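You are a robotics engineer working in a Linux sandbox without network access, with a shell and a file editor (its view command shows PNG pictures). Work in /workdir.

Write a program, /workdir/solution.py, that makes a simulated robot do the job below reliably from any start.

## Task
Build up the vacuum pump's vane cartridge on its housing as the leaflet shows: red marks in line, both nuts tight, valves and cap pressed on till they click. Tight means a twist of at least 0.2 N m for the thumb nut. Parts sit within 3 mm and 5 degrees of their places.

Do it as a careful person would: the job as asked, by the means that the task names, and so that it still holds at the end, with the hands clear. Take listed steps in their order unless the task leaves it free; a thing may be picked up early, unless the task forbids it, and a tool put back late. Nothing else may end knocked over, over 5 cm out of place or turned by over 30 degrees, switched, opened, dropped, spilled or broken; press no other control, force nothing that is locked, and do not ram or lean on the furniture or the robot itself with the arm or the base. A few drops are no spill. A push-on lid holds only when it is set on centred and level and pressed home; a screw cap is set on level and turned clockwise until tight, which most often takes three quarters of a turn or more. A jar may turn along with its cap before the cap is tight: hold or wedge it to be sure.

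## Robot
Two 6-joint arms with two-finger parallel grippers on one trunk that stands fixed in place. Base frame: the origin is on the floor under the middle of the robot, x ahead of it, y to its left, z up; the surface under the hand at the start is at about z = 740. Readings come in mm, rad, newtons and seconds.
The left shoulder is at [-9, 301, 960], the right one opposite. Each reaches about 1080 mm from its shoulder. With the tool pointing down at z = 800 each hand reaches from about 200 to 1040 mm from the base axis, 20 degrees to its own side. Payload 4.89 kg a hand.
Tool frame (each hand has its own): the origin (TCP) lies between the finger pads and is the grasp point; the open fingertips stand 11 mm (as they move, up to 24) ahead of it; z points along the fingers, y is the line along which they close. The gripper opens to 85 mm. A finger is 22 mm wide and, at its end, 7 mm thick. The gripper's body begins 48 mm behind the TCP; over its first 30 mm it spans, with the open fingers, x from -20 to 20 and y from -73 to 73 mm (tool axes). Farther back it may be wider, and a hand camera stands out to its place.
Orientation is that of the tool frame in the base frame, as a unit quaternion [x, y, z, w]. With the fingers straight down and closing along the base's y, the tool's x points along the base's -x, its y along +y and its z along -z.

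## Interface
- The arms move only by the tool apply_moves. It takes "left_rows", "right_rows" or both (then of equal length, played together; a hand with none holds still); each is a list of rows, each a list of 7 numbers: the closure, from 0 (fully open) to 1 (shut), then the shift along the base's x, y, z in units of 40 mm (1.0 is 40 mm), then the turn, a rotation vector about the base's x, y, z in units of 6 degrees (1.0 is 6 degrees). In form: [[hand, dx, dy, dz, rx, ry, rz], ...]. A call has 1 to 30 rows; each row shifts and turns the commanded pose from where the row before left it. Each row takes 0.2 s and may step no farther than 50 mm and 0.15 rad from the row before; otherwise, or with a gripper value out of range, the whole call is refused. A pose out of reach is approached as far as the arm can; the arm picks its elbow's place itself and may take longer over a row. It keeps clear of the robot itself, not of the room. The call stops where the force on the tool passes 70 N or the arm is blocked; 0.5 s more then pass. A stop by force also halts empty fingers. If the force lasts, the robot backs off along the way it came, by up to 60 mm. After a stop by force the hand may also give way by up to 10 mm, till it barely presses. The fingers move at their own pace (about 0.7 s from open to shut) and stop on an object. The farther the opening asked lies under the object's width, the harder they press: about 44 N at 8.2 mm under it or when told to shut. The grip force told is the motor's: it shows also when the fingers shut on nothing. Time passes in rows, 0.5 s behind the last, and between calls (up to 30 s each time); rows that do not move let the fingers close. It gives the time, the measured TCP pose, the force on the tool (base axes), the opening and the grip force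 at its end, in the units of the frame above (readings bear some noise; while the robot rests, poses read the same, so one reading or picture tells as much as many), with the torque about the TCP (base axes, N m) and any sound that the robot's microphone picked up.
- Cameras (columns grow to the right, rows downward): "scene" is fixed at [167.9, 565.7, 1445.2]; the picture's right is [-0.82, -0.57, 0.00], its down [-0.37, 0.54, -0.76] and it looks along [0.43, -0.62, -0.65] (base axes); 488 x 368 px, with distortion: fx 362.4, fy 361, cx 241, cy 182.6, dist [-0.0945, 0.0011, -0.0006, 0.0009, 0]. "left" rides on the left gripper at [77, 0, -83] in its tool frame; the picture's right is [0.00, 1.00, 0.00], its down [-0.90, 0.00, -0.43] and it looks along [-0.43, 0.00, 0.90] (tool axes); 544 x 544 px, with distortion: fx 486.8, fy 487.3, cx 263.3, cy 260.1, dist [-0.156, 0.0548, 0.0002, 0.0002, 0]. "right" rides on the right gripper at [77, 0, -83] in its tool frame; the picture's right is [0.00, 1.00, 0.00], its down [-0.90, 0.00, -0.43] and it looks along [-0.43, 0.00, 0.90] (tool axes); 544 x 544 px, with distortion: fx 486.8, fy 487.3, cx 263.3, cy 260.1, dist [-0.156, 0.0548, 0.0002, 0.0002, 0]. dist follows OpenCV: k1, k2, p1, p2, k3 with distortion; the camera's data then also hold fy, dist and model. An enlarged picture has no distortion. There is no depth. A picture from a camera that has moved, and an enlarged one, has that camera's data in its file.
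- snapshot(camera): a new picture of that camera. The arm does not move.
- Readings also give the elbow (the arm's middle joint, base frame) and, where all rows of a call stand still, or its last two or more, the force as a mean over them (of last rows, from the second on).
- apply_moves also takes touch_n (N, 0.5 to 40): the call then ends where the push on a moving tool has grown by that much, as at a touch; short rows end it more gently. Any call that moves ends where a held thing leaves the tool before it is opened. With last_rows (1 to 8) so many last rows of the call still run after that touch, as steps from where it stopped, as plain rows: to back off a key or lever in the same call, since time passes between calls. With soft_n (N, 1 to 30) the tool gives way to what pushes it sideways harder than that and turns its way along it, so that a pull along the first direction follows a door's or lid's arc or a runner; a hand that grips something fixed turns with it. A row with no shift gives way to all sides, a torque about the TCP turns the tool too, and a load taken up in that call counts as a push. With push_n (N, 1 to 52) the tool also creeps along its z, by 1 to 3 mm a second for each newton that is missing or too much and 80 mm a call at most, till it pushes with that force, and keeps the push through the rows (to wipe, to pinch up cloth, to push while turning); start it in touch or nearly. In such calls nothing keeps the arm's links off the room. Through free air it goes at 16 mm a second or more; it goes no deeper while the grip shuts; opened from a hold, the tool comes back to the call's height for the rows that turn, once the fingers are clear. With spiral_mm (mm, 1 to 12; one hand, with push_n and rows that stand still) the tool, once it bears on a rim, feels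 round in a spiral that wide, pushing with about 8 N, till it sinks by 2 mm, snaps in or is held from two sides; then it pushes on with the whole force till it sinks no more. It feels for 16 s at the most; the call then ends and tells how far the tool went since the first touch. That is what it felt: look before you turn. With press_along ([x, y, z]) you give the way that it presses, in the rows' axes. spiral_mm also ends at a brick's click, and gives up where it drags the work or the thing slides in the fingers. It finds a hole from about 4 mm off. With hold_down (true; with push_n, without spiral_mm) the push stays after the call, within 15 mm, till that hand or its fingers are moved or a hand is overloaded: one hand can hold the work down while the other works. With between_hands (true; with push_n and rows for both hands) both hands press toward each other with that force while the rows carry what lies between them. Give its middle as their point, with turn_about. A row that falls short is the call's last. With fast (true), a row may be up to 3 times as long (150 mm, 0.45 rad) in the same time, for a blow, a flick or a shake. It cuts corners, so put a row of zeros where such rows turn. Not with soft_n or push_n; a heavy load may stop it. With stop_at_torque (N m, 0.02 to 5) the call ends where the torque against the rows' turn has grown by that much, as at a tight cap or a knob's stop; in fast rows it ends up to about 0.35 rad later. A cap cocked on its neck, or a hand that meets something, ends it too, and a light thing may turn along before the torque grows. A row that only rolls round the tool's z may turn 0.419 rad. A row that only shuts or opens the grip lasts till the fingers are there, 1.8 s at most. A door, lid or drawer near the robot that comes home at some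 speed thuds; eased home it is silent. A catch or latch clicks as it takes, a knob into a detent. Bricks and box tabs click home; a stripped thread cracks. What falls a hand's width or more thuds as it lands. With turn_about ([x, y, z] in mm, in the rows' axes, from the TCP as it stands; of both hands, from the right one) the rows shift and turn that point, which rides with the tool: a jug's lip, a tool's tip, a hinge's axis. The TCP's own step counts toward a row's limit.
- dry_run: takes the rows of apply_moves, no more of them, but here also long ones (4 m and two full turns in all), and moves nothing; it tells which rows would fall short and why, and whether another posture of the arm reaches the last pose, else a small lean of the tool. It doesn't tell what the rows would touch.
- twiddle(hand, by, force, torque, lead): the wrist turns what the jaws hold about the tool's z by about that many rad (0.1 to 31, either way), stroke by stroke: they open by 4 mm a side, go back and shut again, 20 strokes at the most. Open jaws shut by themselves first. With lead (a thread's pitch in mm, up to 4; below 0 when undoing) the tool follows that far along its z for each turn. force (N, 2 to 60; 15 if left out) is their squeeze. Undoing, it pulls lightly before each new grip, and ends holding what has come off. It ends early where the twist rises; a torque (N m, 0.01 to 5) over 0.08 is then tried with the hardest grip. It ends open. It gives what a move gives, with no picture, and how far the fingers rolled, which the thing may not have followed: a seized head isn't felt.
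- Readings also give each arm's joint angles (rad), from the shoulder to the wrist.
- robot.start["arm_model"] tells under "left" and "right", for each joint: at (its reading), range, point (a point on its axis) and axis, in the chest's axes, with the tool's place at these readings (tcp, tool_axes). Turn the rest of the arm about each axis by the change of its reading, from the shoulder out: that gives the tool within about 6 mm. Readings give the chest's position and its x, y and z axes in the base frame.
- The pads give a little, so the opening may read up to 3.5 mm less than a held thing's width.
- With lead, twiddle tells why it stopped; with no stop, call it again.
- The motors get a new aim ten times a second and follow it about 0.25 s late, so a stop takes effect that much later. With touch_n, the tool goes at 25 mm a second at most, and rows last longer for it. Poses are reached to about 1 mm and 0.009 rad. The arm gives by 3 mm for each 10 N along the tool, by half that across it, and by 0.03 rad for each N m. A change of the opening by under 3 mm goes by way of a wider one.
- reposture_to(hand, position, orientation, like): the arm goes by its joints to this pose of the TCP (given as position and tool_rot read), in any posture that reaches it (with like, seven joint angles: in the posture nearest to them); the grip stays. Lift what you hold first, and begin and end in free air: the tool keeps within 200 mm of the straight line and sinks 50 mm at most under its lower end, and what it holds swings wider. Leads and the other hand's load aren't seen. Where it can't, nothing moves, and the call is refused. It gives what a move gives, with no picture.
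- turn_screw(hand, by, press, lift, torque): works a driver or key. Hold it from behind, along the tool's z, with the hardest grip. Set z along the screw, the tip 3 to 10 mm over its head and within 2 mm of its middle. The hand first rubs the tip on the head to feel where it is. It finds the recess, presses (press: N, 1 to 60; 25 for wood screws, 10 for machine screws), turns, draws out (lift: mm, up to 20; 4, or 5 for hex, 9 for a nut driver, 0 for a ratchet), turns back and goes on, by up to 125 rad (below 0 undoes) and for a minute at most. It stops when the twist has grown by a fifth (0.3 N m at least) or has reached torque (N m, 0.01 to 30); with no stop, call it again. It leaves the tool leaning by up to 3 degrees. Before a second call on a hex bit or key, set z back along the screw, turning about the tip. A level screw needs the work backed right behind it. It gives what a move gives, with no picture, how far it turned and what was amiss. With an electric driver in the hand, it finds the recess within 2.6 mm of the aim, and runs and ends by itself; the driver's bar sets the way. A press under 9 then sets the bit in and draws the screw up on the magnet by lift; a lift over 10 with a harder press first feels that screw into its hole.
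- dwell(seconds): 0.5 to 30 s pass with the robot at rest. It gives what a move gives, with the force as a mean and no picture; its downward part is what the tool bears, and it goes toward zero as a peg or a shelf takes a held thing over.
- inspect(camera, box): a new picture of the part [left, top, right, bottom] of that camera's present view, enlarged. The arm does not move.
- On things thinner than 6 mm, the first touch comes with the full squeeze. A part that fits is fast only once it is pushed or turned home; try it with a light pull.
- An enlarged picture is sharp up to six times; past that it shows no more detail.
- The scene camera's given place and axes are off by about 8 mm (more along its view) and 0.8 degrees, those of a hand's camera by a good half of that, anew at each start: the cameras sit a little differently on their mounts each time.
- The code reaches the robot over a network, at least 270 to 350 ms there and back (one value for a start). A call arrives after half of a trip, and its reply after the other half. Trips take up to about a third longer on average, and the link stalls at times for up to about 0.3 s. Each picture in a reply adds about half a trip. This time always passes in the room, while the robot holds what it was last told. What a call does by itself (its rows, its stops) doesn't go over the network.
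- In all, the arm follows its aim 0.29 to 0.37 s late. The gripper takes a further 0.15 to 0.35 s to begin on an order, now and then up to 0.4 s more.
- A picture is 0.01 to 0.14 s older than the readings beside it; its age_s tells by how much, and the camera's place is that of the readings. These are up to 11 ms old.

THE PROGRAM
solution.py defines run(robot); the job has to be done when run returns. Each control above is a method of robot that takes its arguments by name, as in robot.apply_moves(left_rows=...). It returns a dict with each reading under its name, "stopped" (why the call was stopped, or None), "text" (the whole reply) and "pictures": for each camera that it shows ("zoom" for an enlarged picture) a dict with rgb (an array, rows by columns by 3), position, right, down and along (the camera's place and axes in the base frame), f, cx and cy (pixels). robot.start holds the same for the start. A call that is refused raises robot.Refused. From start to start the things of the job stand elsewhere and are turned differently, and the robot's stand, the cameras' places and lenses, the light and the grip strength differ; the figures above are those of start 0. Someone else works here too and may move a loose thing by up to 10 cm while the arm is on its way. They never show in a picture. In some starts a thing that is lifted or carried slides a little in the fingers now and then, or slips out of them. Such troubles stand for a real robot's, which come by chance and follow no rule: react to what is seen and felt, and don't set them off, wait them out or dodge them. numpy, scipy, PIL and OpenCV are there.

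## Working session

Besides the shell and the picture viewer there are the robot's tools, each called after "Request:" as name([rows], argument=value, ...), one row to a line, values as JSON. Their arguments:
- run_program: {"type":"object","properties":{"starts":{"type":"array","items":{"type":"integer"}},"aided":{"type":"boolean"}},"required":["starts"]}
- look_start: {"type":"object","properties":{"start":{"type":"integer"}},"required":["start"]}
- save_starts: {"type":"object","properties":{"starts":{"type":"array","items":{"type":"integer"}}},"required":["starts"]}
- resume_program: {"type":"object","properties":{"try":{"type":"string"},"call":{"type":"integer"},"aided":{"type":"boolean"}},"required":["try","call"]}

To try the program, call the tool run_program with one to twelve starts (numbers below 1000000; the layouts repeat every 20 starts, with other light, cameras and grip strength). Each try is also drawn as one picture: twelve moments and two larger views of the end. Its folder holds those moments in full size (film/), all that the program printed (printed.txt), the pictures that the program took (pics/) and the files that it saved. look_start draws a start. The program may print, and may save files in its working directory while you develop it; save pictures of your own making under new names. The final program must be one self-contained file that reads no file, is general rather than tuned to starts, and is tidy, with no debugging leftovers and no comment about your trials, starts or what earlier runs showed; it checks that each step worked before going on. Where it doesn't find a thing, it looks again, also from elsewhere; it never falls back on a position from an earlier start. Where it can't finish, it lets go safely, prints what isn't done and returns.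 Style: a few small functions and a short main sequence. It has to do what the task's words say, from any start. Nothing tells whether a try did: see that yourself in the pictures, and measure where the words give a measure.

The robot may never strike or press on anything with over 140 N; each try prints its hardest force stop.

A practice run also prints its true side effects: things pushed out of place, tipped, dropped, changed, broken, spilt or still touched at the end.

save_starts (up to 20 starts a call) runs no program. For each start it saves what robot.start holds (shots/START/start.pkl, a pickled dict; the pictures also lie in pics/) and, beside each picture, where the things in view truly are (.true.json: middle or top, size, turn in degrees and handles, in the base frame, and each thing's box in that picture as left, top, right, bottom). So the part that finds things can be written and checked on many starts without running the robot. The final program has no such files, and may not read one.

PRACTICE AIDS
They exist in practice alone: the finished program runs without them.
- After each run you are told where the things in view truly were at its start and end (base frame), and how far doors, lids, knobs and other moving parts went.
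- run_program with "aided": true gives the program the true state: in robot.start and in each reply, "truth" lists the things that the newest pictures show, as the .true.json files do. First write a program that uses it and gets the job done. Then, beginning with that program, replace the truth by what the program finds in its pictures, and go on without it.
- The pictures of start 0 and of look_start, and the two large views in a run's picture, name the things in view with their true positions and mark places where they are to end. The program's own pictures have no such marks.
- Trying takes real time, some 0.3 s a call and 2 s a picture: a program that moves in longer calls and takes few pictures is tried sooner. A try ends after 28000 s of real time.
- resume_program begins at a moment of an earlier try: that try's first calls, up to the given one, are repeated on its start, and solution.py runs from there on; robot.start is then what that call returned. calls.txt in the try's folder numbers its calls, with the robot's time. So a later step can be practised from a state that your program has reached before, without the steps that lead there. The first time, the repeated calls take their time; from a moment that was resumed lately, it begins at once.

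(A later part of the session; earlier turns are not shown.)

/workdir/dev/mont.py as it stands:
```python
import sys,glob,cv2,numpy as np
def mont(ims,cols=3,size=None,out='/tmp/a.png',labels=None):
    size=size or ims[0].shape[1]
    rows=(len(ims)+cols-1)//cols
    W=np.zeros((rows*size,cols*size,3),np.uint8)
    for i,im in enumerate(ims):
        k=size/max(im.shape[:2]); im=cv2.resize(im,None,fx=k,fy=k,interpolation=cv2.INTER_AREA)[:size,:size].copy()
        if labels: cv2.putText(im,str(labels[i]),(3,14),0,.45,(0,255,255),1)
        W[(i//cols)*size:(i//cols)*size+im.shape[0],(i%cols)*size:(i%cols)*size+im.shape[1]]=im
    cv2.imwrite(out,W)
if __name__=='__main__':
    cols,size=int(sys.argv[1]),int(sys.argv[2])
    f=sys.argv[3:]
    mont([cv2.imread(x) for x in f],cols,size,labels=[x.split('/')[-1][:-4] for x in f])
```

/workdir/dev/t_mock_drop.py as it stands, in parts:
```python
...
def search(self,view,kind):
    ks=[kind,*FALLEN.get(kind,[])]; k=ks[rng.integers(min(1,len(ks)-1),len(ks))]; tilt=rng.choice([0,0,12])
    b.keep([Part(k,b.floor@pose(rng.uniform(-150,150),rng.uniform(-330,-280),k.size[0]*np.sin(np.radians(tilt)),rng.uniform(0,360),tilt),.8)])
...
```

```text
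truly, at the start (base frame, mm): shaft seal middle [802.0, -173.0, 744.0], turned 113.0 degrees; tall rotor middle [553.0, 241.0, 752.0], turned 148.0 degrees; tall stator middle [607.0, 116.0, 752.0], turned -117.0 degrees; tall vane middle [728.0, -206.0, 764.0], turned -90.0 degrees; tall vane middle [728.0, -242.0, 764.0], turned -90.0 degrees; short rotor middle [418.0, 7.0, 748.0], turned 120.0 degrees; short stator middle [684.0, 261.0, 748.0], turned -80.0 degrees; short vane middle [609.0, 33.0, 748.0], turned 173.0 degrees; short vane middle [618.0, -385.0, 748.0], turned -127.0 degrees; middle plate middle [732.0, 139.0, 745.0], turned -83.0 degrees; end cover middle [539.0, -260.0, 749.0], turned 90.0 degrees; dowel pin middle [764.0, -224.0, 794.0], turned -90.0 degrees; spacer collar middle [567.0, -30.0, 745.0], turned -11.0 degrees; dowel pin middle [764.0, -296.0, 794.0], turned -90.0 degrees; spacer collar middle [516.0, -127.0, 745.0], turned -140.0 degrees; thumb nut middle [800.0, -17.0, 747.0], turned -38.0 degrees
truly, at the end (base frame, mm): tall stator middle [716.0, -60.0, 792.0], turned -90.0 degrees; short stator middle [716.0, -60.0, 822.0], turned -90.0 degrees; short vane middle [716.0, -75.0, 822.0], turned 92.0 degrees; middle plate middle [716.0, -60.0, 809.0], turned -90.0 degrees; end cover middle [716.0, -60.0, 839.0], turned -90.0 degrees; dowel pin middle [696.0, -33.0, 810.0], turned -67.0 degrees; spacer collar middle [715.0, -97.0, 847.0], turned -26.0 degrees; dowel pin middle [695.0, -86.0, 810.0], turned -90.0 degrees; spacer collar middle [716.0, -22.0, 847.0], turned -152.0 degrees; thumb nut middle [716.0, -97.0, 859.0], turned -86.0 degrees; exhaust valve middle [735.0, -77.0, 848.0], turned -39.0 degrees; thumb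 nut middle [716.0, -23.0, 859.0], turned -82.0 degrees; exhaust valve middle [735.0, -43.0, 848.0], turned 78.0 degrees; bearing cap middle [716.0, -60.0, 848.0], turned 32.0 degrees; spreader disc middle [576.0, 400.0, 745.0], turned -90.0 degrees; paper cartridge middle [676.0, 400.0, 766.0], turned -90.0 degrees
 -206.12  739.25] [0.43 0.13 0.  ] 0.91 [v59]
c449 1310s gripped 14.10 room 6.00 grip [ 7.  -0.  30.2] 0 27 slip [-0.    0.17  0.05] 
c451 1315s in hand 14.10 [-0.25  0.15 -0.64] [0.03 0.21 0.08] 0.91 [-0.14  0.15 -0.79] [0.03 0.26 0.12] 0.90  [v60]
c453 1320s off by [0.12 0.24 0.46] [-0.01 -0.34  0.09] 
c454 1321s lowered 4.80 
c455 1328s wiggled [0.34 0.06 0.3 ] [ 0.1  -0.35  0.09] 
c456 1330s   ! apply_moves  [('heard', 'snap')] 
c456 1330s pressed 22 867.80 1 
c460 1338s check exhaust valve True [ 0.24  0.16 -0.  ] 0.00 0.91 [v61] T:[([777.0, -77.0, 746.0], 0), ([735.0, -43.0, 848.0], 0)]
c460 1338s rotor [0.19 0.08] 2.53 
c460 1338s == step 19 exhaust valve 
c462 1351s plan (7, 7, 7, 12) [776.56 -76.89 739.25] -0.00 right plain direct 
c464 1364s look exhaust valve 12 right [776.56 -76.89 739.25] [-0.01  0.18  0.  ] 0.99 [v62]
c469 1374s gripped 13.60 room 3.20 grip [ 7.   0.  30.2] 0 27 slip [ 0.42 -0.56 -0.25] 
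c471 1378s in hand 13.60 [-0.73  0.22 -0.95] [-0.37  0.09  0.07] 0.87 [0.21 0.24 9.01] [0.1  1.17 0.11] 0.58  [v63]
c473 1382s off by [-0.18  0.38  0.58] [ 0.12 -0.11 -0.06] 
c474 1384s lowered 0.20 
c475 1386s   ! apply_moves  [('heard', 'snap')] 
c475 1386s pressed 22 870.00 1 
c479 1392s check exhaust valve True [0.02 0.09 0.05] 0.00 0.93 [v64] T:[([735.0, -77.0, 848.0], 0), ([735.0, -43.0, 848.0], 0)]
c479 1392s rotor [0.19 0.08] 2.53 
c480 1397s cpu 139.98 
............................................................................................................................................................................................................................................................................................................................................................................................................................................................................................................................................................................................................................................................................................................................................................................................................................................................................................................................................................................................................................................................................................................................................

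start 100: the program ran to its end; ended at 2081 s after 725 calls; force stops 0; side effects: none; picture: runs/016_start100/film.png
truly, at the start (base frame, mm): shaft seal middle [790.0, -172.0, 744.0], turned 15.0 degrees; tall rotor middle [780.0, -56.0, 752.0], turned -8.0 degrees; tall stator middle [534.0, 112.0, 752.0], turned -99.0 degrees; tall vane middle [728.0, -206.0, 764.0], turned -90.0 degrees; tall vane middle [728.0, -242.0, 764.0], turned -90.0 degrees; short rotor middle [660.0, 209.0, 748.0], turned -47.0 degrees; short stator middle [565.0, 302.0, 748.0], turned -32.0 degrees; short vane middle [629.0, -102.0, 748.0], turned -17.0 degrees; short vane middle [653.0, -1.0, 748.0], turned 47.0 degrees; middle plate middle [658.0, 76.0, 745.0], turned 112.0 degrees; end cover middle [544.0, -347.0, 749.0], turned 80.0 degrees; dowel pin middle [764.0, -224.0, 794.0], turned -90.0 degrees; spacer collar middle [575.0, -249.0, 745.0], turned -172.0 degrees; dowel pin middle [764.0, -296.0, 794.0], turned -90.0 degrees; spacer collar middle [508.0, -438.0, 745.0], turned 32.0 degrees; thumb nut middle [501.0, -75.0, 747.0], turned -77.0 degrees
truly, at the end (base frame, mm): tall stator middle [716.0, -60.0, 792.0], turned -90.0 degrees; short stator middle [716.0, -60.0, 822.0], turned -90.0 degrees; middle plate middle [716.0, -60.0, 809.0], turned -90.0 degrees; end cover middle [716.0, -60.0, 839.0], turned -90.0 degrees; dowel pin middle [696.0, -34.0, 810.0], turned -69.0 degrees; spacer collar middle [716.0, -98.0, 847.0], turned -162.0 degrees; dowel pin middle [696.0, -86.0, 810.0], turned -80.0 degrees; spacer collar middle [715.0, -23.0, 847.0], turned 53.0 degrees; thumb nut middle [716.0, -97.0, 859.0], turned -126.0 degrees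; exhaust valve middle [735.0, -77.0, 848.0], turned -113.0 degrees; thumb nut middle [716.0, -23.0, 859.0], turned 111.0 degrees; exhaust valve middle [735.0, -43.0, 848.0], turned 37.0 degrees; bearing cap middle [716.0, -60.0, 848.0], turned 118.0 degrees; spreader disc middle [576.0, 400.0, 745.0], turned -90.0 degrees; brass strainer middle [576.0, 495.0, 745.0], turned -90.0 degrees; paper cartridge middle [676.0, 400.0, 766.0], turned -90.0 degrees
plain direct 
c692 2008s look exhaust valve 12 right [ 512.3  -146.67  739.52] [0.36 0.38 0.  ] 0.90 [v146]
c695 2013s gripped 13.60 room 6.00 grip [ 7.  -0.  30.2] 0 27 slip [0.25 0.66 0.18] 
c697 2017s in hand 13.60 [-0.26 -0.25 -0.9 ] [ 0.32 -0.16 -0.07] 0.84 [-0.06 -0.26 -1.21] [ 0.37 -0.16 -0.14] 0.84  [v147]
c700 2023s off by [ 0.33  0.28 -0.02] [-0.12 -0.11  0.26] 
c701 2025s lowered 0.10 
c702 2027s   ! apply_moves  [('heard', 'snap')] 
c702 2027s pressed 22 869.40 1 
c706 2033s check exhaust valve True [-0.3  -0.01  0.04] 0.00 0.91 [v148] T:[([735.0, -43.0, 848.0], 0)]
c706 2033s rotor [0.13 0.46] 2.11 
c706 2033s == step 19 exhaust valve 
c708 2043s plan (7, 7, 7, 12) [ 619.82 -433.69  739.52] -0.00 right plain direct 
c710 2050s look exhaust valve 12 right [ 619.82 -433.69  739.52] [0.06 0.71 0.  ] 0.97 [v149]
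c713 2056s gripped 14.10 room 5.74 grip [ 7.   0.  30.2] 0 27 slip [ 0.67  0.15 -0.22] 
c715 2061s in hand 14.10 [-0.18 -0.18 -0.66] [ 0.04  0.2  -0.06] 0.89 [-0.06 -0.19 -0.82] [ 0.05  0.22 -0.1 ] 0.89  [v150]
c718 2066s off by [-0.52  0.34 -0.23] [ 0.24 -0.22 -0.34] 
c719 2068s lowered 0.50 
c720 2070s   ! apply_moves  [('heard', 'snap')] 
c720 2070s pressed 22 868.60 1 
c724 2076s check exhaust valve True [-0.06  0.14 -0.01] 0.00 0.91 [v151] T:[([735.0, -77.0, 848.0], 0), ([735.0, -43.0, 848.0], 0)]
c724 2076s rotor [0.13 0.46] 2.11 
c725 2081s cpu 300.06 
............................................................................................................................................................................................................................................................................................................................................................................................................................................................................................................................................................................................................................................................................................................................................................................................................................................................................................................................................................................................................................................................................................................................................
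```

```bash
cd /workdir && for s in 101 109 104 102 112 113 103 100 107 115 110 118; do echo "== $s"; grep -v '^c[0-9]* \|^\.\.\.' runs/016_start$s/printed.txt | sort | uniq -c | cut -c1-150; grep '  ! ' runs/016_start$s/printed.txt | grep -v "'snap')\]\|twiddle" | cut -c1-170 | head -8; done; cat dev/log.sh
```

```text
== 101
== 109
== 104
      1 the right arm stopped in row 5 (right hand): the force on the tool passed its limit at 77 N (the readings are from after the stop); the comman
c411 996s   ! apply_moves stopped in row 5 (right hand): the force on the tool passed its limit at 77 N (the readings are from after the [] 
== 102
== 112
== 113
      1 the middle plate has left the fingers
      1 the tall rotor is not where it seemed to be
      1 the tall stator has left the fingers
c108 253s   ! apply_moves stopped in row 10 (right hand): the held thing left the tool; the commanded pose is now the measured one [] 
c171 403s   ! apply_moves stopped in row 15 (right hand): the held thing left the tool; the commanded pose is now the measured one [] 
== 103
      1 the fingers met something beside the thumb nut
      1 the fingers missed the spacer collar
== 100
      1 the short vane will not go into its place
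== 107
      1 Stopped, as the short vane could not be set in its place. Not done: short vane, end cover, dowel pin, dowel pin, spacer collar, spacer collar,
      2 the fingers met something beside the short vane
      1 the middle plate is not where it seemed to be
      5 the short vane is no longer there
      1 the short vane will not go into its place
== 115
      1 Stopped, as the short vane could not be set in its place. Not done: short vane, short vane, end cover, dowel pin, dowel pin, spacer collar, sp
      2 the short vane is no longer there
== 110
      1 Stopped, as the short vane could not be set in its place. Not done: short vane, short vane, end cover, dowel pin, dowel pin, spacer collar, sp
      2 the short rotor has left the fingers
      1 the short rotor is no longer there
      1 the short rotor is not where it seemed to be
     11 the short vane will not go into its place
c191 435s   ! apply_moves stopped in row 10 (left hand): the held thing left the tool; the commanded pose is now the measured one [('heard', 'thud')] 
c207 473s   ! apply_moves stopped in row 9 (left hand): the held thing left the tool; the commanded pose is now the measured one [('heard', 'thud')] 
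== 118
      1 Stopped, as the short vane could not be set in its place. Not done: short vane, end cover, dowel pin, dowel pin, spacer collar, spacer collar,
      2 the fingers met something beside the short vane
      1 the fingers missed the short vane
      2 the short vane is no longer there
      1 the tall rotor is not where it seemed to be
      8 there is no room to take the short vane
#!/bin/sh
# dev/log.sh RUN START FROMCALL TOCALL : compact log, repeated search lines folded
awk -v a=$3 -v b=$4 '{ if ($1 ~ /^c[0-9]+$/) n=substr($1,2)+0; if (n>=a && n<=b) { if ($3=="search") { k=$0; sub(/^c[0-9]+ [0-9]+s /,"",k); sub(/\[v[0-9]+\].*/,"",k); if (k==last) next; last=k } else last=""; print } }' runs/$1_start$2/printed.txt | sed -e 's/array//g; s/np.float64//g; s/  */ /g' | cut -c1-${5:-210}
```

```bash
cd /workdir && awk '/== step 8/,/^Stopped/' runs/016_start110/printed.txt | cut -c1-190 | head -48
```

```text
c251 572s == step 8 short vane 
c253 577s plan (6.25, 1.95, 0.5, 15.6) [ 524.04 -299.4   739.42] 68.12 right plain direct 
c255 581s look short vane 15.60 right [ 524.04 -299.4   739.42] [0.05 0.75 0.  ] 0.89 [v31]
c260 588s gripped 3.80 room 6.00 grip [ 4.    0.   31.11] 0 16.90 slip [ 0.18 -0.5  -0.13] 
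c262 592s in hand 3.80 [-0.39  0.55 -0.08] [ 0.36 -1.29 -0.5 ] 0.54 [-1.4   0.46  6.06] [ 0.32  7.92 -0.71] 0.52  [v32]
c264 597s off by [-0.14  0.3   0.61] [-0.16 -0.32 -0.31] 
c265 599s lowered -0.10 
c269 607s check short vane True [-0.    0.14  1.31] 0.34 0.42 [v33] T:[([583.0, -329.0, 748.0], 0), ([716.0, -45.0, 822.0], 0)]
c269 607s slot -1.3940392 
c271 610s search short vane [((6.25, 1.95, 0.5, 15.6), array([ 583., -330.,  739.]), 0.55)] [] [v34] T:[([716.0, -45.0, 822.0], 0)]
c272 610s search short vane [((6.25, 1.95, 0.5, 15.6), array([ 583., -330.,  739.]), 0.55)] [v35] T:[([716.0, -45.0, 822.0], 0)]
c274 617s search short vane [] [[584.0, -330.0, 744.0]] [v36] T:[([583.0, -329.0, 748.0], 0), ([716.0, -45.0, 822.0], 0)]
c281 632s postures [(61, 0.89, 0), (-3, 0.38, 60), (50, 0.8, 0)] 
c281 632s colour [1.0, 1.0, 0.96] 1.00 
c281 632s examined short vane [ 584.57 -329.89  744.42] 11.12 15.60 [ 583.39 -329.11  747.22] 0 1.09 [e281] T:[([583.0, -329.0, 748.0], 0)]
c283 642s search short vane [((6.25, 1.95, 0.5, 15.6), array([ 583., -329.,  739.]), 0.93)] [[552.0, -357.0, 744.0], [504.0, -401.0, 744.0]] [v37] T:[([583.0, -329.0, 748.0], 0)]
c291 660s postures [(12, 0.45, 0), (16, 0.48, 0), (18, 0.63, 31)] 
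c291 660s colour [0.88, 0.83, 0.38] 0.88 
c291 660s examined short vane [ 551.36 -359.57  744.42] 11.12 12.50 [ 553.14 -355.47  745.89] 31 0.80 [e291] T:[([583.0, -329.0, 748.0], 0)]
c297 680s postures [(60, 0.89, 0), (-2, 0.4, 54), (42, 0.77, 0)] 
c297 680s colour [1.0, 1.0, 0.88] 1.00 
c297 680s examined short vane [ 583.39 -329.11  747.22] 8 15.60 [ 583.39 -329.08  747.22] 0 1.09 [e297] T:[([583.0, -329.0, 748.0], 0)]
c297 680s plan (6.25, 1.95, 0.5, 15.6) [ 583.39 -329.08  739.42] -95.09 right plain direct 
c299 690s look short vane 15.60 right [ 583.39 -329.08  739.42] [-0.48  0.43  0.  ] 0.86 [v38]
c303 696s gripped 3.90 room 6.00 grip [ 4.   -0.   31.11] 0 16.90 slip [-0.17 -0.02  0.27] 
c305 700s in hand 3.90 [-0.5   0.6  -0.02] [ 0.22 -1.33 -0.33] 0.54 [0.34 0.6  4.1 ] [ 0.13  9.19 -0.13] 0.52  [v39]
c310 708s off by [ 0.06 -0.61 -0.59] [-0.08 -0.08  0.09] 
c311 710s lowered 5.50 
c312 717s wiggled [-0.69  0.34  5.3 ] [-0.24 -0.24  0.17] 
c313 724s wiggled [0.41 0.14 5.3 ] [ 0.16 -0.32  0.17] 
c314 731s wiggled [0.41 0.34 5.3 ] [-0.08 -0.4   0.09] 
c317 734s in hand 3.90 [-0.71  0.6  -0.03] [ 0.24 -1.18 -0.39] 0.58 [-1.02  0.62  7.4 ] [ 0.18 11.89 -0.17] 0.54  [v40]
c321 741s off by [ 0.43  0.36 -0.48] [-0.32  0.16  0.09] 
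c322 743s lowered 5.30 
c323 750s wiggled [0.01 0.24 5.3 ] [-0.4   0.08  0.09] 
c324 756s wiggled [0.21 0.34 5.3 ] [-0.32 -0.16 -0.31] 
c325 763s wiggled [ 0.41 -0.06  5.2 ] [-0.16  0.16 -0.15] 
c328 766s in hand 3.90 [-0.71  0.6  -0.04] [ 0.24 -0.92 -0.38] 0.57 [-4.27  0.65  5.63] [ 0.2  -1.87 -0.57] 0.65  [v41]
c331 772s off by [ 0.08 -0.32 -0.61] [ 0.08 -0.08  0.42] 
c332 774s lowered 5.50 
c333 781s wiggled [-0.89 -0.16  5.2 ] [ 0.08 -0.24  0.42] 
c334 788s wiggled [ 0.71 -0.16  5.2 ] [-0.08 -0.24  0.09] 
c335 794s wiggled [-0.09  0.04  5.2 ] [-0.16 -0.32  0.33] 
the short vane will not go into its place
c336 796s recover [715.6 -41.5 909.4] 3.90 
c339 801s in hand 3.90 [-0.59  0.6  -0.07] [ 0.24 -1.26 -0.39] 0.54 [-4.76  0.66  6.44] [ 0.15 -1.66 -0.31] 0.66 SLID [v42]
c341 807s lowered -1.65 
c349 824s postures [(54, 0.84, 0), (6, 0.49, 49), (27, 0.58, 0)] 
```

```bash
cd /workdir && for s in 101 109 104 102 112 113 103 100 107 115 110 118; do echo "== $s"; grep -A2 'check short vane' runs/016_start$s/printed.txt | grep 'check short\|slot\|rotor' | head -9 | sed 's/  */ /g; s/check short vane //' | cut -c1-150; done
```

```text
== 101
c230 558s True [-0.46 -0.08 1.82] 0.86 0.75 [v29] T:[([649.0, -221.0, 748.0], 0), ([716.0, -45.0, 822.0], 0)]
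c230 558s slot -2.207461 
c230 558s slot -2.0711272 
c245 589s True [-0.63 0.33 2.25] 0.91 0.64 [v32] T:[([716.0, -75.0, 822.0], 0), ([716.0, -45.0, 822.0], 0)]
c245 589s slot -2.4908342 
c245 589s slot -2.526365 
== 109
c234 564s True [0.2 0.15 0.67] 0.55 0.83 [v29] T:[([716.0, -46.0, 822.0], 0)]
c234 564s slot -1.8926804 
c234 564s slot -1.8517444 
c251 600s True [ 0.87 -0.09 0.23] -2.25 0.48 [v32] T:[([716.0, -75.0, 822.0], 0), ([716.0, -46.0, 822.0], 0)]
c251 600s slot -1.7783406 
c251 600s rotor [-0.03 0.38] 0.50 
== 104
c262 562s True [-0.08 0.19 1.2 ] -0.28 0.67 [v33] T:[([816.0, -45.0, 822.0], 0), ([667.0, -4.0, 748.0], 0)]
c262 562s slot -1.8210497 
c262 562s slot -1.8210375 
c282 599s True [ 0.57 -0.02 -0.48] -0.19 0.81 [v36] T:[([816.0, -45.0, 822.0], 0), ([816.0, -75.0, 822.0], 0)]
c282 599s slot -1.9765995 
c282 599s slot -1.9339714 
== 102
c226 484s True [0.66 0.34 1.45] 0.53 0.59 [v27] T:[([653.0, 63.0, 748.0], 0), ([716.0, -46.0, 822.0], 0)]
c226 484s slot -1.8507831 
c226 484s slot -1.8046069 
c244 518s True [-0.42 0.19 1.8 ] 0.61 0.70 [v30] T:[([716.0, -75.0, 822.0], 0), ([716.0, -46.0, 822.0], 0)]
c244 518s slot -2.532574 
c244 518s slot -2.5655067 
== 112
c238 491s True [0.16 0.08 0.25] 0.81 0.48 [v29] T:[([816.0, -45.0, 822.0], 0), ([943.0, -333.0, 748.0], 0)]
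c238 491s slot -2.4034972 
c238 491s rotor [-0.12 0.32] 1.75 
c255 522s True [-0.25 0.22 0.57] -0.79 0.56 [v32] T:[([816.0, -45.0, 822.0], 0), ([816.0, -74.0, 822.0], 0)]
c255 522s slot -2.219509 
c255 522s slot -2.199721 
== 113
c294 708s True [-0.35 -0.08 0. ] 0.63 0.53 [v36] T:[([716.0, -45.0, 822.0], 180), ([499.0, -404.0, 748.0], 0)]
c294 708s slot -2.413211 
c294 708s slot -2.4219172 
c314 760s True [0.13 0.19 0.46] 0.21 0.57 [v39] T:[([716.0, -45.0, 822.0], 180), ([716.0, -75.0, 822.0], 0)]
c314 760s slot -2.3326826 
c314 760s slot -2.3378055 
== 103
c233 520s True [ 0.02 -0.01 -0.48] 2.08 0.82 [v27] T:[([609.0, 33.0, 748.0], 0), ([716.0, -46.0, 822.0], 0)]
c233 520s slot -2.0446236 
c233 520s slot -2.08208 
c252 555s True [ 0.35 -0.03 0.16] -0.14 0.49 [v30] T:[([716.0, -75.0, 822.0], 0), ([716.0, -46.0, 822.0], 0)]
c252 555s slot -2.3765738 
c252 555s rotor [0.19 0.08] 2.53 
== 100
c224 518s False [-0.34 0.01 0.52] 0.13 0.34 [v29] T:[([629.0, -102.0, 748.0], 0), ([716.0, -45.0, 832.0], 46)]
c295 694s False [-0.1 0.04 0.44] 0.48 0.35 [v57] T:[([629.0, -102.0, 748.0], 0), ([716.0, -45.0, 832.0], 42)]
c538 1364s True [-0.18 0.14 0.58] 1.27 0.65 [v118] T:[([629.0, -102.0, 748.0], 0), ([715.0, -45.0, 822.0], 180)]
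c538 1364s slot -2.0500653 
c538 1364s slot -1.9388411 
c557 1417s True [-0.4 0.05 1.32] 0.16 0.64 [v121] T:[([717.0, -75.0, 822.0], 0), ([715.0, -45.0, 822.0], 180)]
c557 1417s slot -2.4202645 
c557 1417s slot -2.4172714 
== 107
c226 485s True [0.16 0.23 0.59] 0.25 0.76 [v29] T:[([716.0, -146.0, 822.0], 0)]
c226 485s slot -1.7786319 
c226 485s slot -1.746773 
c249 541s False [-0.19 0.01 0.25] 0.05 0.36 [v32] T:[([715.0, -174.0, 833.0], 45), ([716.0, -146.0, 822.0], 0)]
c457 1142s False [ 0.27 -0.02 0.05] -0.01 0.39 [v53] T:[([716.0, -173.0, 833.0], 38), ([716.0, -146.0, 822.0], 0)]
c544 1355s False [-0.01 -0.09 -0.28] 0.45 0.39 [v95] T:[([716.0, -174.0, 833.0], 44), ([716.0, -146.0, 822.0], 0)]
== 115
c262 612s False [0.11 0. 0.16] -0.21 0.36 [v34] T:[([816.0, -45.0, 833.0], 53), ([902.0, -366.0, 748.0], 0)]
== 110
c269 607s True [-0. 0.14 1.31] 0.34 0.42 [v33] T:[([583.0, -329.0, 748.0], 0), ([716.0, -45.0, 822.0], 0)]
c269 607s slot -1.3940392 
== 118
c236 525s False [ 0.26 0.05 -0.01] 0.54 0.37 [v29] T:[([716.0, -95.0, 833.0], 52), ([682.0, -119.0, 760.0], 0)]
c279 649s False [-0.14 0. 0.11] 0.17 0.44 [v41] T:[([716.0, -95.0, 833.0], 52), ([682.0, -119.0, 760.0], 0)]
c299 725s False [-0.1 0.02 0.09] 0.01 0.45 [v48] T:[([716.0, -95.0, 833.0], 52), ([682.0, -119.0, 760.0], 0)]
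c345 847s False [0.96 0.2 2.7 ] 0.16 0.65 [v60] T:[([716.0, -94.0, 822.0], 0), ([682.0, -119.0, 760.0], 0)]
c345 847s slot -2.1085632 
c345 847s rotor [0.24 0.38] -0.19 
c376 945s False [-0.19 0.01 0.72] 0.18 0.73 [v67] T:[([716.0, -94.0, 822.0], 0), ([682.0, -119.0, 760.0], 0)]
c376 945s slot -1.0361946 
c429 1109s False [-0.29 0.06 0.48] -0.03 0.77 [v81] T:[([716.0, -94.0, 822.0], 0), ([682.0, -119.0, 760.0], 0)]
```

```bash
cd /workdir && dev/log.sh 016 100 200 226 170; echo; dev/log.sh 016 107 227 250 170; echo; dev/log.sh 016 115 235 263 170; echo;  dev/log.sh 016 118 212 237 170; echo; for s in 101 109 104 102 112 113 103; do awk '/== step 8/,/== step 10/' runs/016_start$s/printed.txt | grep 'gripped\|lowered\|wiggled\|in hand\|off by' | sed 's/  */ /g' | cut -c1-75 | sed "s/^/$s /"; done
```

```text
c200 452s in hand 13.10 [-0.6 -0.17 -0.28] [ 0.07 -3.09 0.23] 0.82 [ 4.1 -0.16 0.82] [ 0.09 18.14 -0.11] 0.73 [v26]
c202 458s lowered -0.20 
c206 466s plan (6.25, 1.95, 0.5, 15.6) [594.89 -16.48 739.52] 119.04 right plain direct 
c208 469s look short vane 15.60 right [594.89 -16.48 739.52] [ 0.08 -0.57 0. ] 0.87 [v27]
c211 474s gripped 3.90 room 6.00 grip [ 4. -0. 31.11] 0 16.90 slip [-0.02 0.48 0.47] 
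c213 480s in hand 3.90 [-0.53 -0.07 0.16] [ 0.35 -0.24 -0.51] 0.54 [-1.22 0.15 6.46] [-0.04 8.41 -0.02] 0.67 SLID [v28]
c216 486s off by [ 0.48 -0.11 -0.75] [ 0.03 -0.14 -0.1 ] 
c217 488s lowered 5.95 
c218 495s wiggled [-0.32 0.27 5.85] [ 0.03 -0.14 -0.1 ] 
c219 502s wiggled [-0.32 0.27 5.85] [ 0.19 0.01 -0.01] 
c220 509s wiggled [-0.42 0.17 5.85] [ 0.19 0.01 -0.01] 
c224 518s check short vane False [-0.34 0.01 0.52] 0.13 0.34 [v29] T:[([629.0, -102.0, 748.0], 0), ([716.0, -45.0, 832.0], 46)]
c226 521s search short vane [((6.25, 1.95, 0.5, 15.6), ([ 629., -102., 740.]), 0.81)] [] [v30] T:[([629.0, -102.0, 748.0], 0), ([716.0, -45.0, 832.0], 46)]

c228 489s plan (6.25, 1.95, 0.5, 15.6) [ 487.43 -295.22 739.27] 9.26 right plain direct 
c230 492s look short vane 15.60 right [ 487.43 -295.22 739.27] [1.49 0.22 0. ] 0.82 [v30]
c234 498s gripped 4.10 room 6.00 grip [-4. 0. 31.11] 0 16.90 slip [-0.3 0.29 -0.08] 
c236 503s in hand 4.10 [-0.46 -0.47 -0.07] [-0.06 -0.26 0.19] 0.56 [-5.59 -0.5 7.96] [-0.08 -0.54 0.6 ] 0.73 SLID [v31]
c241 511s off by [ 0.74 0.48 -0.01] [ 0.22 -0.57 0.03] 
c242 512s lowered 16.64 
c243 519s wiggled [0.15 0.53 6.04] [ 0.38 -0.73 0.12] 
c244 526s wiggled [0.15 0.53 5.94] [ 0.62 -0.65 -0.21] 
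c245 533s wiggled [-1.35 0.93 5.84] [ 0.54 -0.57 0.28] 
c249 541s check short vane False [-0.19 0.01 0.25] 0.05 0.36 [v32] T:[([715.0, -174.0, 833.0], 45), ([716.0, -146.0, 822.0], 0)]
the short vane is no longer there

c236 535s in hand 12.70 [-0.77 -0.06 -0.23] [-0.1 -3.25 0.28] 0.78 [ 2.68 -0.05 2.68] [-0.14 19.32 0.49] 0.75 [v31]
c238 541s lowered 0.10 
c246 558s postures [(59, 0.9, 0), (4, 0.49, 65), (44, 0.75, 0)] 
c246 558s colour [1.0, 1.0, 1.0] 1.00 
c246 558s examined short vane [710.59 60.2 746.85] 8 15.60 [712.04 60.92 746.85] 0 1.10 [e246] T:[([712.0, 61.0, 748.0], 0), ([902.0, -366.0, 748.0], 0)]
c246 558s plan (6.25, 1.95, 0.5, 15.6) [712.04 60.92 739.05] -59.88 right plain direct 
c248 570s look short vane 15.60 right [712.04 60.92 739.05] [ 0.1 -0.11 0. ] 0.86 [v32]
c251 575s gripped 4.10 room 6.00 grip [-5. 0. 31.11] 0 16.90 slip [-0.17 0.56 -0.95] 
c253 578s in hand 4.10 [-0.48 -0.45 0.21] [-0.18 0.27 0.48] 0.66 [-4.05 -0.52 5.61] [-0. -0.74 0.87] 0.78 SLID [v33]
c254 582s off by [-0.15 0.4 -0.73] [-0.01 -0.08 -0.07] 
c255 584s lowered 5.23 
c256 590s wiggled [-0.09 0.11 5.13] [-0.17 -0.24 -0.07] 
c257 597s wiggled [0.01 0.11 5.13] [-0.17 -0.25 0.25] 
c258 604s wiggled [0.01 0.11 5.13] [ 0.07 -0.32 0.17] 
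c262 612s check short vane False [0.11 0. 0.16] -0.21 0.36 [v34] T:[([816.0, -45.0, 833.0], 53), ([902.0, -366.0, 748.0], 0)]

c212 464s wiggled [-0.4 -0.14 0.09] [ 0.16 -0.16 0.29] 
c216 472s check short stator True [ 0.37 -0.23 0.52] 0.47 0.81 [v26] T:[([716.0, -110.0, 822.0], 0)]
c216 472s rotor [ 0.14 -0.11] 0.08 
c216 472s == step 8 short vane 
c218 475s plan (6.25, 1.95, 0.5, 15.6) [ 517.11 -194.09 739.49] -4.80 right plain direct 
c220 479s look short vane 15.60 right [ 517.11 -194.09 739.49] [0.85 0.27 0. ] 0.82 [v27]
c224 486s gripped 4.00 room 6.00 grip [-5. 0. 31.11] 0 16.90 slip [-0.42 -0.33 0.3 ] 
c226 490s in hand 4.00 [-0.12 -0.32 0.33] [-0.1 0.41 0.19] 0.57 [-3.81 -0.3 5.9 ] [-0.09 1.37 0.59] 0.73 SLID [v28]
c228 495s off by [-0.13 -0.41 -0.8 ] [ 0.15 -0.33 -0.21] 
c229 496s lowered 11.67 
c230 503s wiggled [-0.11 -0.41 5.87] [ 0.07 -0.41 -0.21] 
c231 510s wiggled [-0.21 -0.41 5.97] [ 0.15 -0.33 -0.38] 
c232 517s wiggled [-0.21 -0.41 5.97] [ 0.07 -0.09 -0.22] 
c236 525s check short vane False [ 0.26 0.05 -0.01] 0.54 0.37 [v29] T:[([716.0, -95.0, 833.0], 52), ([682.0, -119.0, 760.0], 0)]

101 c222 537s gripped 3.90 room 1.65 grip [-7. 0. 31.11] 0 16.90 slip [-0.12 0.
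101 c224 544s in hand 3.90 [-0.73 -0.59 0.05] [-0.1 -0.24 0.81] 0.78 [-3.46 -0.
101 c225 548s off by [-0. 0.08 0.67] [ 0.24 -0.08 -0.05] 
101 c226 550s lowered -0.77 
101 c237 571s gripped 4.10 room 6.00 grip [-4. 0. 31.11] 0 16.90 slip [ 0.5 -0.
101 c239 575s in hand 4.10 [-0.58 -0.52 0.07] [-0.05 -0.82 0.65] 0.69 [-1.51 -0
101 c240 579s off by [0.29 0.05 0.61] [ 0.16 -0.16 -0.22] 
101 c241 581s lowered -1.07 
109 c212 518s gripped 3.80 room 3.54 grip [-6.39 0. 37.23] 12 16.90 slip [ 0.23
109 c214 524s in hand 3.80 [-0.42 -0.16 -0.09] [0.15 0.49 0.66] 0.71 [-1.44 -0.
109 c216 530s lowered -0.10 
109 c225 544s gripped 4.00 room 6.00 grip [-4. 0. 31.11] 0 16.90 slip [ 0.18 -0
109 c227 550s in hand 4.00 [-0.36 -0.1 0.08] [-0.08 -0.03 -0.08] 0.60 [-4.06 0.
109 c229 554s off by [ 0.16 -0.14 0.49] [ 0.16 -0. 0.25] 
109 c230 556s lowered -0.26 
109 c241 578s gripped 4.10 room 6.00 grip [-4. -0. 31.11] 0 16.90 slip [ 0.23 -
109 c243 584s in hand 4.10 [-0.39 -0.13 0.16] [-0.04 0.18 -0.32] 0.61 [-3.17 -0
109 c246 590s off by [ 0.12 -0.43 0.41] [0.16 0.16 0.19] 
109 c247 592s lowered -0.46 
104 c239 520s gripped 12.70 room 5.12 grip [-9. 0. 31.3] 0 25.50 slip [-0.02 0.
104 c241 523s in hand 12.70 [-0.36 -0.23 -0.15] [-0.21 -2.27 0.18] 0.66 [ 0.7 -
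104 c243 529s lowered 0.20 
104 c253 545s gripped 4.00 room 6.00 grip [-5. -0. 31.11] 0 16.90 slip [ 0.24 0
104 c255 548s in hand 4.00 [0.59 0.32 0.23] [0.01 0.29 0.83] 0.65 [ 4.54 0.53 -
104 c257 553s off by [-0.28 -0.14 -0.13] [ 0.4 0.08 -0.1 ] 
104 c258 555s lowered -0.49 
104 c270 575s gripped 3.90 room 6.00 grip [-4. -0. 31.11] 0 16.90 slip [0.49 0.
104 c272 581s in hand 3.90 [0.87 0.39 0.55] [ 0.19 -0.06 0.6 ] 0.63 [2.6 0.48 1
104 c277 589s off by [-0.46 -0.02 0.91] [ 0.16 -0. 0.23] 
104 c278 591s lowered -0.39 
102 c217 467s gripped 4.10 room 6.00 grip [ 4. 0. 31.11] 0 16.90 slip [-0.05 0.
102 c219 470s in hand 4.10 [-0.81 -0.64 -0.09] [-0.07 -1.31 0.63] 0.57 [2.27 0.
102 c221 475s off by [ 0.55 -0.13 -0.09] [-0.16 -0. -0.15] 
102 c222 477s lowered -0.60 
102 c235 500s gripped 3.70 room 0.85 grip [-8. 0. 31.11] 0 8.90 slip [ 0.4 -0.3
102 c237 504s in hand 3.70 [-0.98 -0.93 -0.23] [-0.13 0.05 1.25] 0.70 [-1.32 -0
102 c239 508s off by [ 0.21 0.03 -0.22] [-0.08 -0.08 -0.06] 
102 c240 510s lowered -0.60 
112 c213 446s gripped 12.70 room 3.30 grip [-3. 0. 31.3] 0 25.50 slip [-0.35 -0
112 c215 450s in hand 12.70 [-0.24 0.21 0.18] [ 0. -2.89 0.09] 0.83 [-0.08 0.21
112 c217 456s lowered -0.00 
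112 c226 471s gripped 4.10 room 6.00 grip [-4. -0. 31.11] 0 16.90 slip [ 0.32 0
112 c228 474s in hand 4.10 [-0.33 0.65 -0.03] [ 0.09 -0.3 0.08] 0.52 [-1.95 0.5
112 c233 482s off by [ 1.02 -0.1 0.11] [-0.08 -0.24 0.16] 
112 c234 484s lowered -0.62 
112 c246 504s gripped 4.00 room 6.00 grip [-5. 0. 31.11] 0 16.90 slip [-0.75 0.
112 c248 508s in hand 4.00 [-0.51 0.54 0.25] [-0.01 -0.03 0.07] 0.59 [-4.1 0.51
112 c250 513s off by [-0.05 -0.12 0.21] [ 0.08 -0.08 0.31] 
112 c251 514s lowered -0.92 
113 c265 637s gripped 12.70 room 5.83 grip [-9.4 0. 27.7] 61 25.50 slip [-0.02 
113 c268 645s in hand 12.70 [-0.35 0.08 0.24] [-0.01 1.28 0.09] 0.69 [-1.3 -0. 
113 c270 651s lowered -1.13 
113 c285 688s gripped 3.90 room 6.00 grip [-4. 0. 31.11] 0 16.90 slip [ 0.03 -0
113 c287 694s in hand 3.90 [-0.23 -0.78 -0.03] [ 0.03 -0.03 0.89] 0.53 [-1.24 -
113 c289 699s off by [-0.33 -0.06 -0.22] [ 0.32 -0.16 0.11] 
113 c290 700s lowered -0.96 
113 c305 739s gripped 4.10 room 6.00 grip [-4. -0. 31.11] 0 16.90 slip [-0.06 -
113 c307 745s in hand 4.10 [-0.36 -0.77 0.09] [ 0.09 -0.22 0.75] 0.58 [-2.64 -0
113 c309 750s off by [0.08 0.44 0.11] [ 0.16 -0.32 0.23] 
113 c310 752s lowered -0.66 
103 c221 496s gripped 4.20 room 6.00 grip [-4. 0. 31.11] 0 16.90 slip [ 0.13 -0
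103 c223 503s in hand 4.20 [-0.95 -0.16 -0.27] [-0.05 -0.4 0.04] 0.80 [-5.65 -0
103 c228 511s off by [-0.09 0.14 -0.09] [-0.16 -0.16 -0.12] 
103 c229 513s lowered 0.06 
103 c242 534s gripped 4.10 room 6.00 grip [ 4. 0. 31.11] 0 16.90 slip [-0.11 -0
103 c244 539s in hand 4.10 [-0.52 -0.09 0.1 ] [-0.21 -0.99 -0.13] 0.71 [-5.97 0
103 c247 545s off by [-0.43 -0.02 0.12] [ 0.32 0.01 -0.41] 
103 c248 547s lowered -0.04 
```

```bash
cd /workdir && grep -B1 -A2 SLID runs/016_*/printed.txt | grep 'SLID' | sed 's/  */ /g; s/runs.016_start//; s/.printed.txt//' | cut -c1-170 | grep -v '^110' ; python3 dev/mont.py 4 450 runs/016_start100/v028.jpg runs/016_start107/v031.jpg runs/016_start115/v033.jpg runs/016_start118/v028.jpg runs/016_start101/v028.jpg runs/016_start109/v028.jpg runs/016_start102/v029.jpg runs/016_start103/v026.jpg
```

```text
100:c213 480s in hand 3.90 [-0.53 -0.07 0.16] [ 0.35 -0.24 -0.51] 0.54 [-1.22 0.15 6.46] [-0.04 8.41 -0.02] 0.67 SLID [v28]
100:c286 659s in hand 3.80 [ 0.58 -0.33 0.35] [ 0.03 0.53 -0.66] 0.35 [-5.61 -0.02 7.53] [ 0.64 -3.96 0.01] 0.66 SLID [v56]
100:c476 1195s in hand 3.90 [-0.8 0.17 -0.4 ] [ 0.25 -0.66 -0.03] 0.59 [-8.63 0.08 9.37] [0.05 0.89 0.36] 0.75 SLID [v113]
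100:c511 1303s in hand 3.80 [-0.96 0.02 -0.43] [ 0.1 -1.04 -0.76] 0.49 [-5.16 0.08 4.48] [ 0.18 -6.46 -0.25] 0.62 SLID [v115]
102:c146 310s in hand 3.70 [-0.51 0.35 -0.16] [-0.27 -1.19 -0.26] 0.38 [-2.29 -0.85 2.92] [-0.17 -0.38 1.08] 0.70 SLID [v14]
107:c236 503s in hand 4.10 [-0.46 -0.47 -0.07] [-0.06 -0.26 0.19] 0.56 [-5.59 -0.5 7.96] [-0.08 -0.54 0.6 ] 0.73 SLID [v31]
107:c398 962s in hand 3.90 [ 0.86 -0.39 0.44] [ 0.11 -0.29 -0.17] 0.45 [-2.47 0.5 8.21] [-0.05 -9.18 -0.41] 0.63 SLID [v47]
107:c445 1105s in hand 4.10 [-0.33 -0.47 0.04] [-0.04 -0.21 0.15] 0.57 [-5.46 -0.5 8.02] [-0.07 -0.84 0.56] 0.73 SLID [v52]
109:c141 322s in hand 4.20 [-0.65 -0.15 -0.03] [-0.01 0.1 -0.25] 0.57 [-2.81 -0.15 5.69] [-0.05 3.07 0.35] 0.70 SLID [v14]
113:c268 645s in hand 12.70 [-0.35 0.08 0.24] [-0.01 1.28 0.09] 0.69 [-1.3 -0. 3.34] [ 0.19 2.5 -0.56] 0.83 SLID [v33]
115:c253 578s in hand 4.10 [-0.48 -0.45 0.21] [-0.18 0.27 0.48] 0.66 [-4.05 -0.52 5.61] [-0. -0.74 0.87] 0.78 SLID [v33]
115:c331 808s in hand 16.20 [-0.48 -0.07 0.29] [-0. 0.04 0.02] 0.43 [1.45 0.05 6.07] [-0.09 0.82 0.37] 0.64 SLID [v41]
115:c348 857s in hand 15.10 [-0.24 -0.59 -0.01] [-0.08 -0.01 0. ] 0.42 [-1.56 -0.08 9.27] [-0.09 -1.01 0.56] 0.66 SLID [v42]
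115:c365 901s in hand 16.10 [-0.96 -0.03 0.31] [ 0.12 -0.1 -0.26] 0.47 [ 0.42 -0.05 6.34] [-0.15 -2.18 0.52] 0.67 SLID [v43]
115:c383 946s in hand 15.90 [-0.71 -0.08 0.23] [ 0.06 -0.06 -0.25] 0.43 [ 1.31 -0.04 7.03] [-0.09 -1.05 0.39] 0.63 SLID [v44]
115:c399 988s in hand 15.40 [0.04 0.36 0.36] [ 0.15 0.08 -0.34] 0.41 [ 0.47 -0.15 12.5 ] [-0.04 -2.43 0.47] 0.64 SLID [v45]
115:c415 1030s in hand 15.30 [-0.68 0.45 0.22] [ 0.12 -0.07 -0.29] 0.39 [-1.28 -0.14 11.03] [ 0. -1.9 0.23] 0.67 SLID [v46]
115:c432 1075s in hand 15.50 [ 0.35 -0.18 0.86] [-0.07 0.04 0.18] 0.38 [ 0.42 -0.1 7.38] [ 0.04 -2.66 0.4 ] 0.68 SLID [v47]
118:c226 490s in hand 4.00 [-0.12 -0.32 0.33] [-0.1 0.41 0.19] 0.57 [-3.81 -0.3 5.9 ] [-0.09 1.37 0.59] 0.73 SLID [v28]
```

View /tmp/a.png

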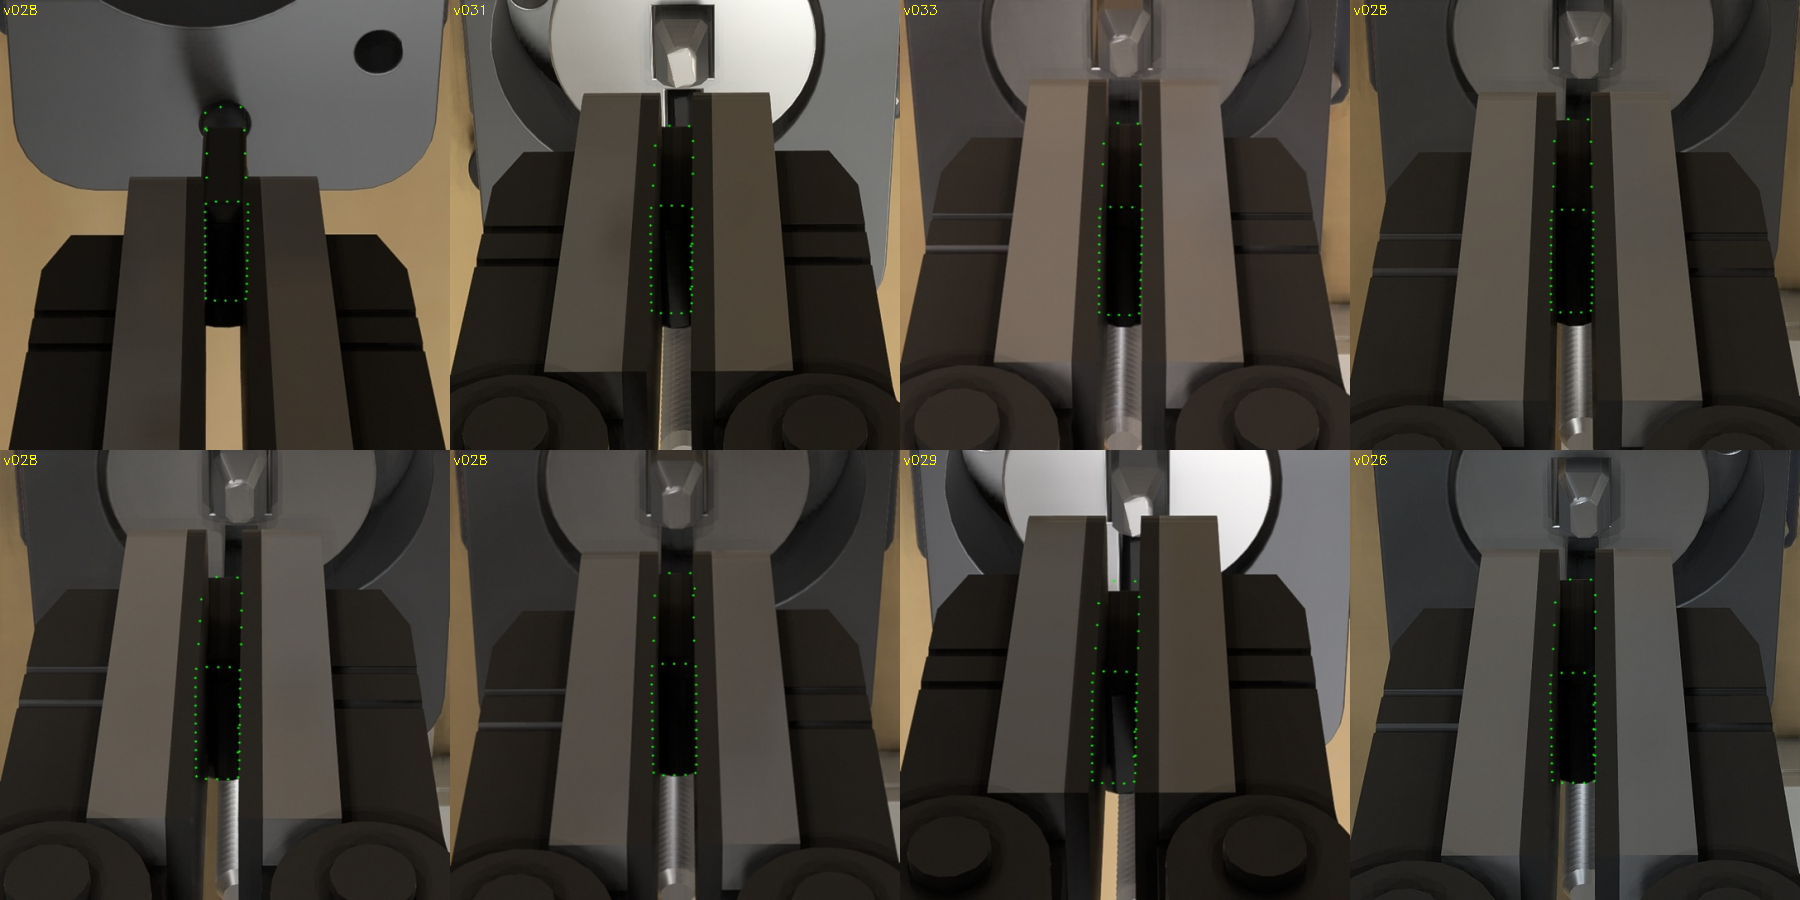

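```bash
cd /workdir && cat > /tmp/inh.py <<'E'
import re,glob,numpy as np
for f in sorted(glob.glob('runs/01[0-6]_*/printed.txt')):
    L=open(f).read().split('\n'); name=None
    for i,l in enumerate(L):
        m=re.search(r's look (\D+) ',l)
        if m: name=m[1]
        m=re.search(r'examined (\D+?) \[',l)
        if m: name=m[1]
        if ' in hand ' in l:
            v=[float(x) for x in re.findall(r'-?\d+\.\d*',l.split('in hand')[1])]
            if len(v)<15: continue
            st,sl=v[1:8],v[8:15]
            if name and name.startswith('short vane'): continue
            if np.linalg.norm(st[:3])>1.6 or np.linalg.norm(st[3:6])>2.0 or (sl[6]>st[6]+0.05): print(f[5:8],f.split('start')[1].split('/')[0],name[:11],re.sub(' +',' ',l.replace('in hand ',''))[:130],'|',' '.join(re.sub(r'c\d+ \d+s ','',x)[:14] for x in L[i+1:i+4] if 'lowered' in x))
E
python3 /tmp/inh.py
```

```text
013 23 thumb nut c363 1042s 24.50 [ 0.51 0.23 -0.61] [-0.07 -0.51 -0.01] 0.80 [ 1.36 0.16 -1.53] [-0.1 0.35 0.03] 0.86 [v52] | lowered -0.41 
013 27 tall vane c111 271s 4.00 [-0.25 -0.41 0.13] [-0.15 -0.16 0.38] 0.67 [-0.52 -0.42 5.16] [-0.15 5.4 0.31] 0.73 [v11] | lowered 0.01 
013 27 dowel pin c285 773s 4.60 [ 1.22 0.07 -0.15] [-0.09 1.2 -0.01] 0.61 [-2.32 -0.1 9.01] [ 0.17 -2.07 -0. ] 0.67 [v40] | lowered 0.36 
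013 32 dowel pin c313 890s 4.90 [ 1.88 -1.06 -0.19] [ 0.89 1.59 -0.01] 0.58 [ 0.49 -1.09 3.12] [ 0.68 0.45 -0.01] 0.64 [v43] | lowered 0.11 
013 32 dowel pin c332 945s 4.70 [ 1.29 -0.46 -0.08] [ 0.49 1.06 -0. ] 0.56 [-2.04 -0.62 7.8 ] [ 0.37 -1.61 -0. ] 0.64 [v46] | lowered 0.28 
014 46 thumb nut c188 419s 24.10 [ 0.45 -0.25 -0.45] [-0.01 -0.54 -0.02] 0.73 [ 0.74 -0.28 0.6 ] [ 0.08 10.71 0.15] 0.83 [v21] | lowered 0.16 
016 100 dowel pin c599 1505s 5.10 [ 1.91 0.34 -0. ] [-0.29 1.39 0. ] 0.68 [1.66 0.34 0.62] [-0.28 1.54 0. ] 0.68 [v129] | lowered 0.21 
016 101 tall vane c133 324s 4.20 [-0.87 -0.48 0.04] [ 0.05 -1.16 0.05] 0.55 [-3.13 -0.44 3.9 ] [-0.12 -0.38 0.45] 0.61 [v13] | lowered -0.87 
016 102 tall vane c146 310s 3.70 [-0.51 0.35 -0.16] [-0.27 -1.19 -0.26] 0.38 [-2.29 -0.85 2.92] [-0.17 -0.38 1.08] 0.70 SLID [v14] | lowered 10.72 
016 102 dowel pin c285 600s 4.80 [ 1.58 0.91 -0.1 ] [-0.68 1.25 0. ] 0.63 [-1.99 0.83 8.81] [-0.55 -1.96 -0.01] 0.72 [v38] | lowered 0.17 
016 102 thumb nut c354 886s 23.00 [-0.05 -0.02 -0.62] [-0.03 -0.3 -0.02] 0.72 [ 0.95 -0.07 -1.64] [0.12 0.56 0.01] 0.78 [v50] | lowered -0.30 
016 104 tall vane c133 293s 3.80 [ 0.08 0.54 -0.12] [-0.01 -0.52 -0.27] 0.61 [ 0.34 0.63 -1.94] [ 0.1 -2.69 -0.1 ] 0.69 [v13] | lowered -0.39 
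016 104 middle plat c172 378s 58.20 [ 0.23 -0.24 0.1 ] [0.02 0. 0.1 ] 0.12 [0.99 0.06 2.05] [-0.04 -1.01 -0.15] 0.18 [v19] | lowered 1.10 
016 104 dowel pin c308 648s 4.80 [ 1.94 -0.02 -0.16] [ 0.21 1.6 -0. ] 0.60 [ 0.55 -0.02 3.24] [ 0.03 0.35 -0. ] 0.64 [v41] | lowered 0.28 
016 109 tall vane c141 322s 4.20 [-0.65 -0.15 -0.03] [-0.01 0.1 -0.25] 0.57 [-2.81 -0.15 5.69] [-0.05 3.07 0.35] 0.70 SLID [v14] | lowered 9.98 
016 109 dowel pin c295 692s 4.60 [ 1.7 -0.03 -0.14] [0.04 1.44 0. ] 0.66 [-2.21 -0.11 9.24] [ 0.11 -2.11 0. ] 0.66 [v40] | lowered 0.43 
016 110 tall vane c120 267s 4.00 [-0.58 0.56 0.04] [ 0.27 -1.23 -0.37] 0.51 [-3.25 0.53 4.75] [ 0.38 -0.29 -0.4 ] 0.57 [v11] | lowered -0.20 
016 110 tall vane c136 302s 4.00 [-0.58 0.69 0.02] [ 0.11 -0.71 -0.34] 0.67 [-2.24 0.71 3.54] [ 0.13 0.48 -1.17] 0.76 [v14] | lowered -0.20 
016 112 tall vane c143 289s 4.00 [-0.28 0.51 0.03] [ 0.39 -0.73 0.22] 0.52 [-3.81 0.39 5.51] [ 0.31 -0.2 -0.18] 0.60 [v14] | lowered -0.82 
016 112 dowel pin c301 615s 5.10 [ 0.92 1.47 -0. ] [-0.96 0.72 0. ] 0.66 [-2.52 1.56 8.03] [-0.93 -1.8 0. ] 0.67 [v40] | lowered -0.39 
016 113 end cover c324 782s 57.90 [1. 0.15 1.62] [-0.04 0.33 0.07] 0.70 [0.61 0.19 2.15] [ 0.06 -0.07 0.24] 0.77 [v41] | lowered 2.80 
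016 115 tall vane c139 314s 4.00 [-0.31 -0.36 0.25] [-0.44 -1.08 -0.02] 0.57 [-3.44 -0.38 5.41] [-0.33 0.34 0.42] 0.68 [v14] | lowered -0.03 
```

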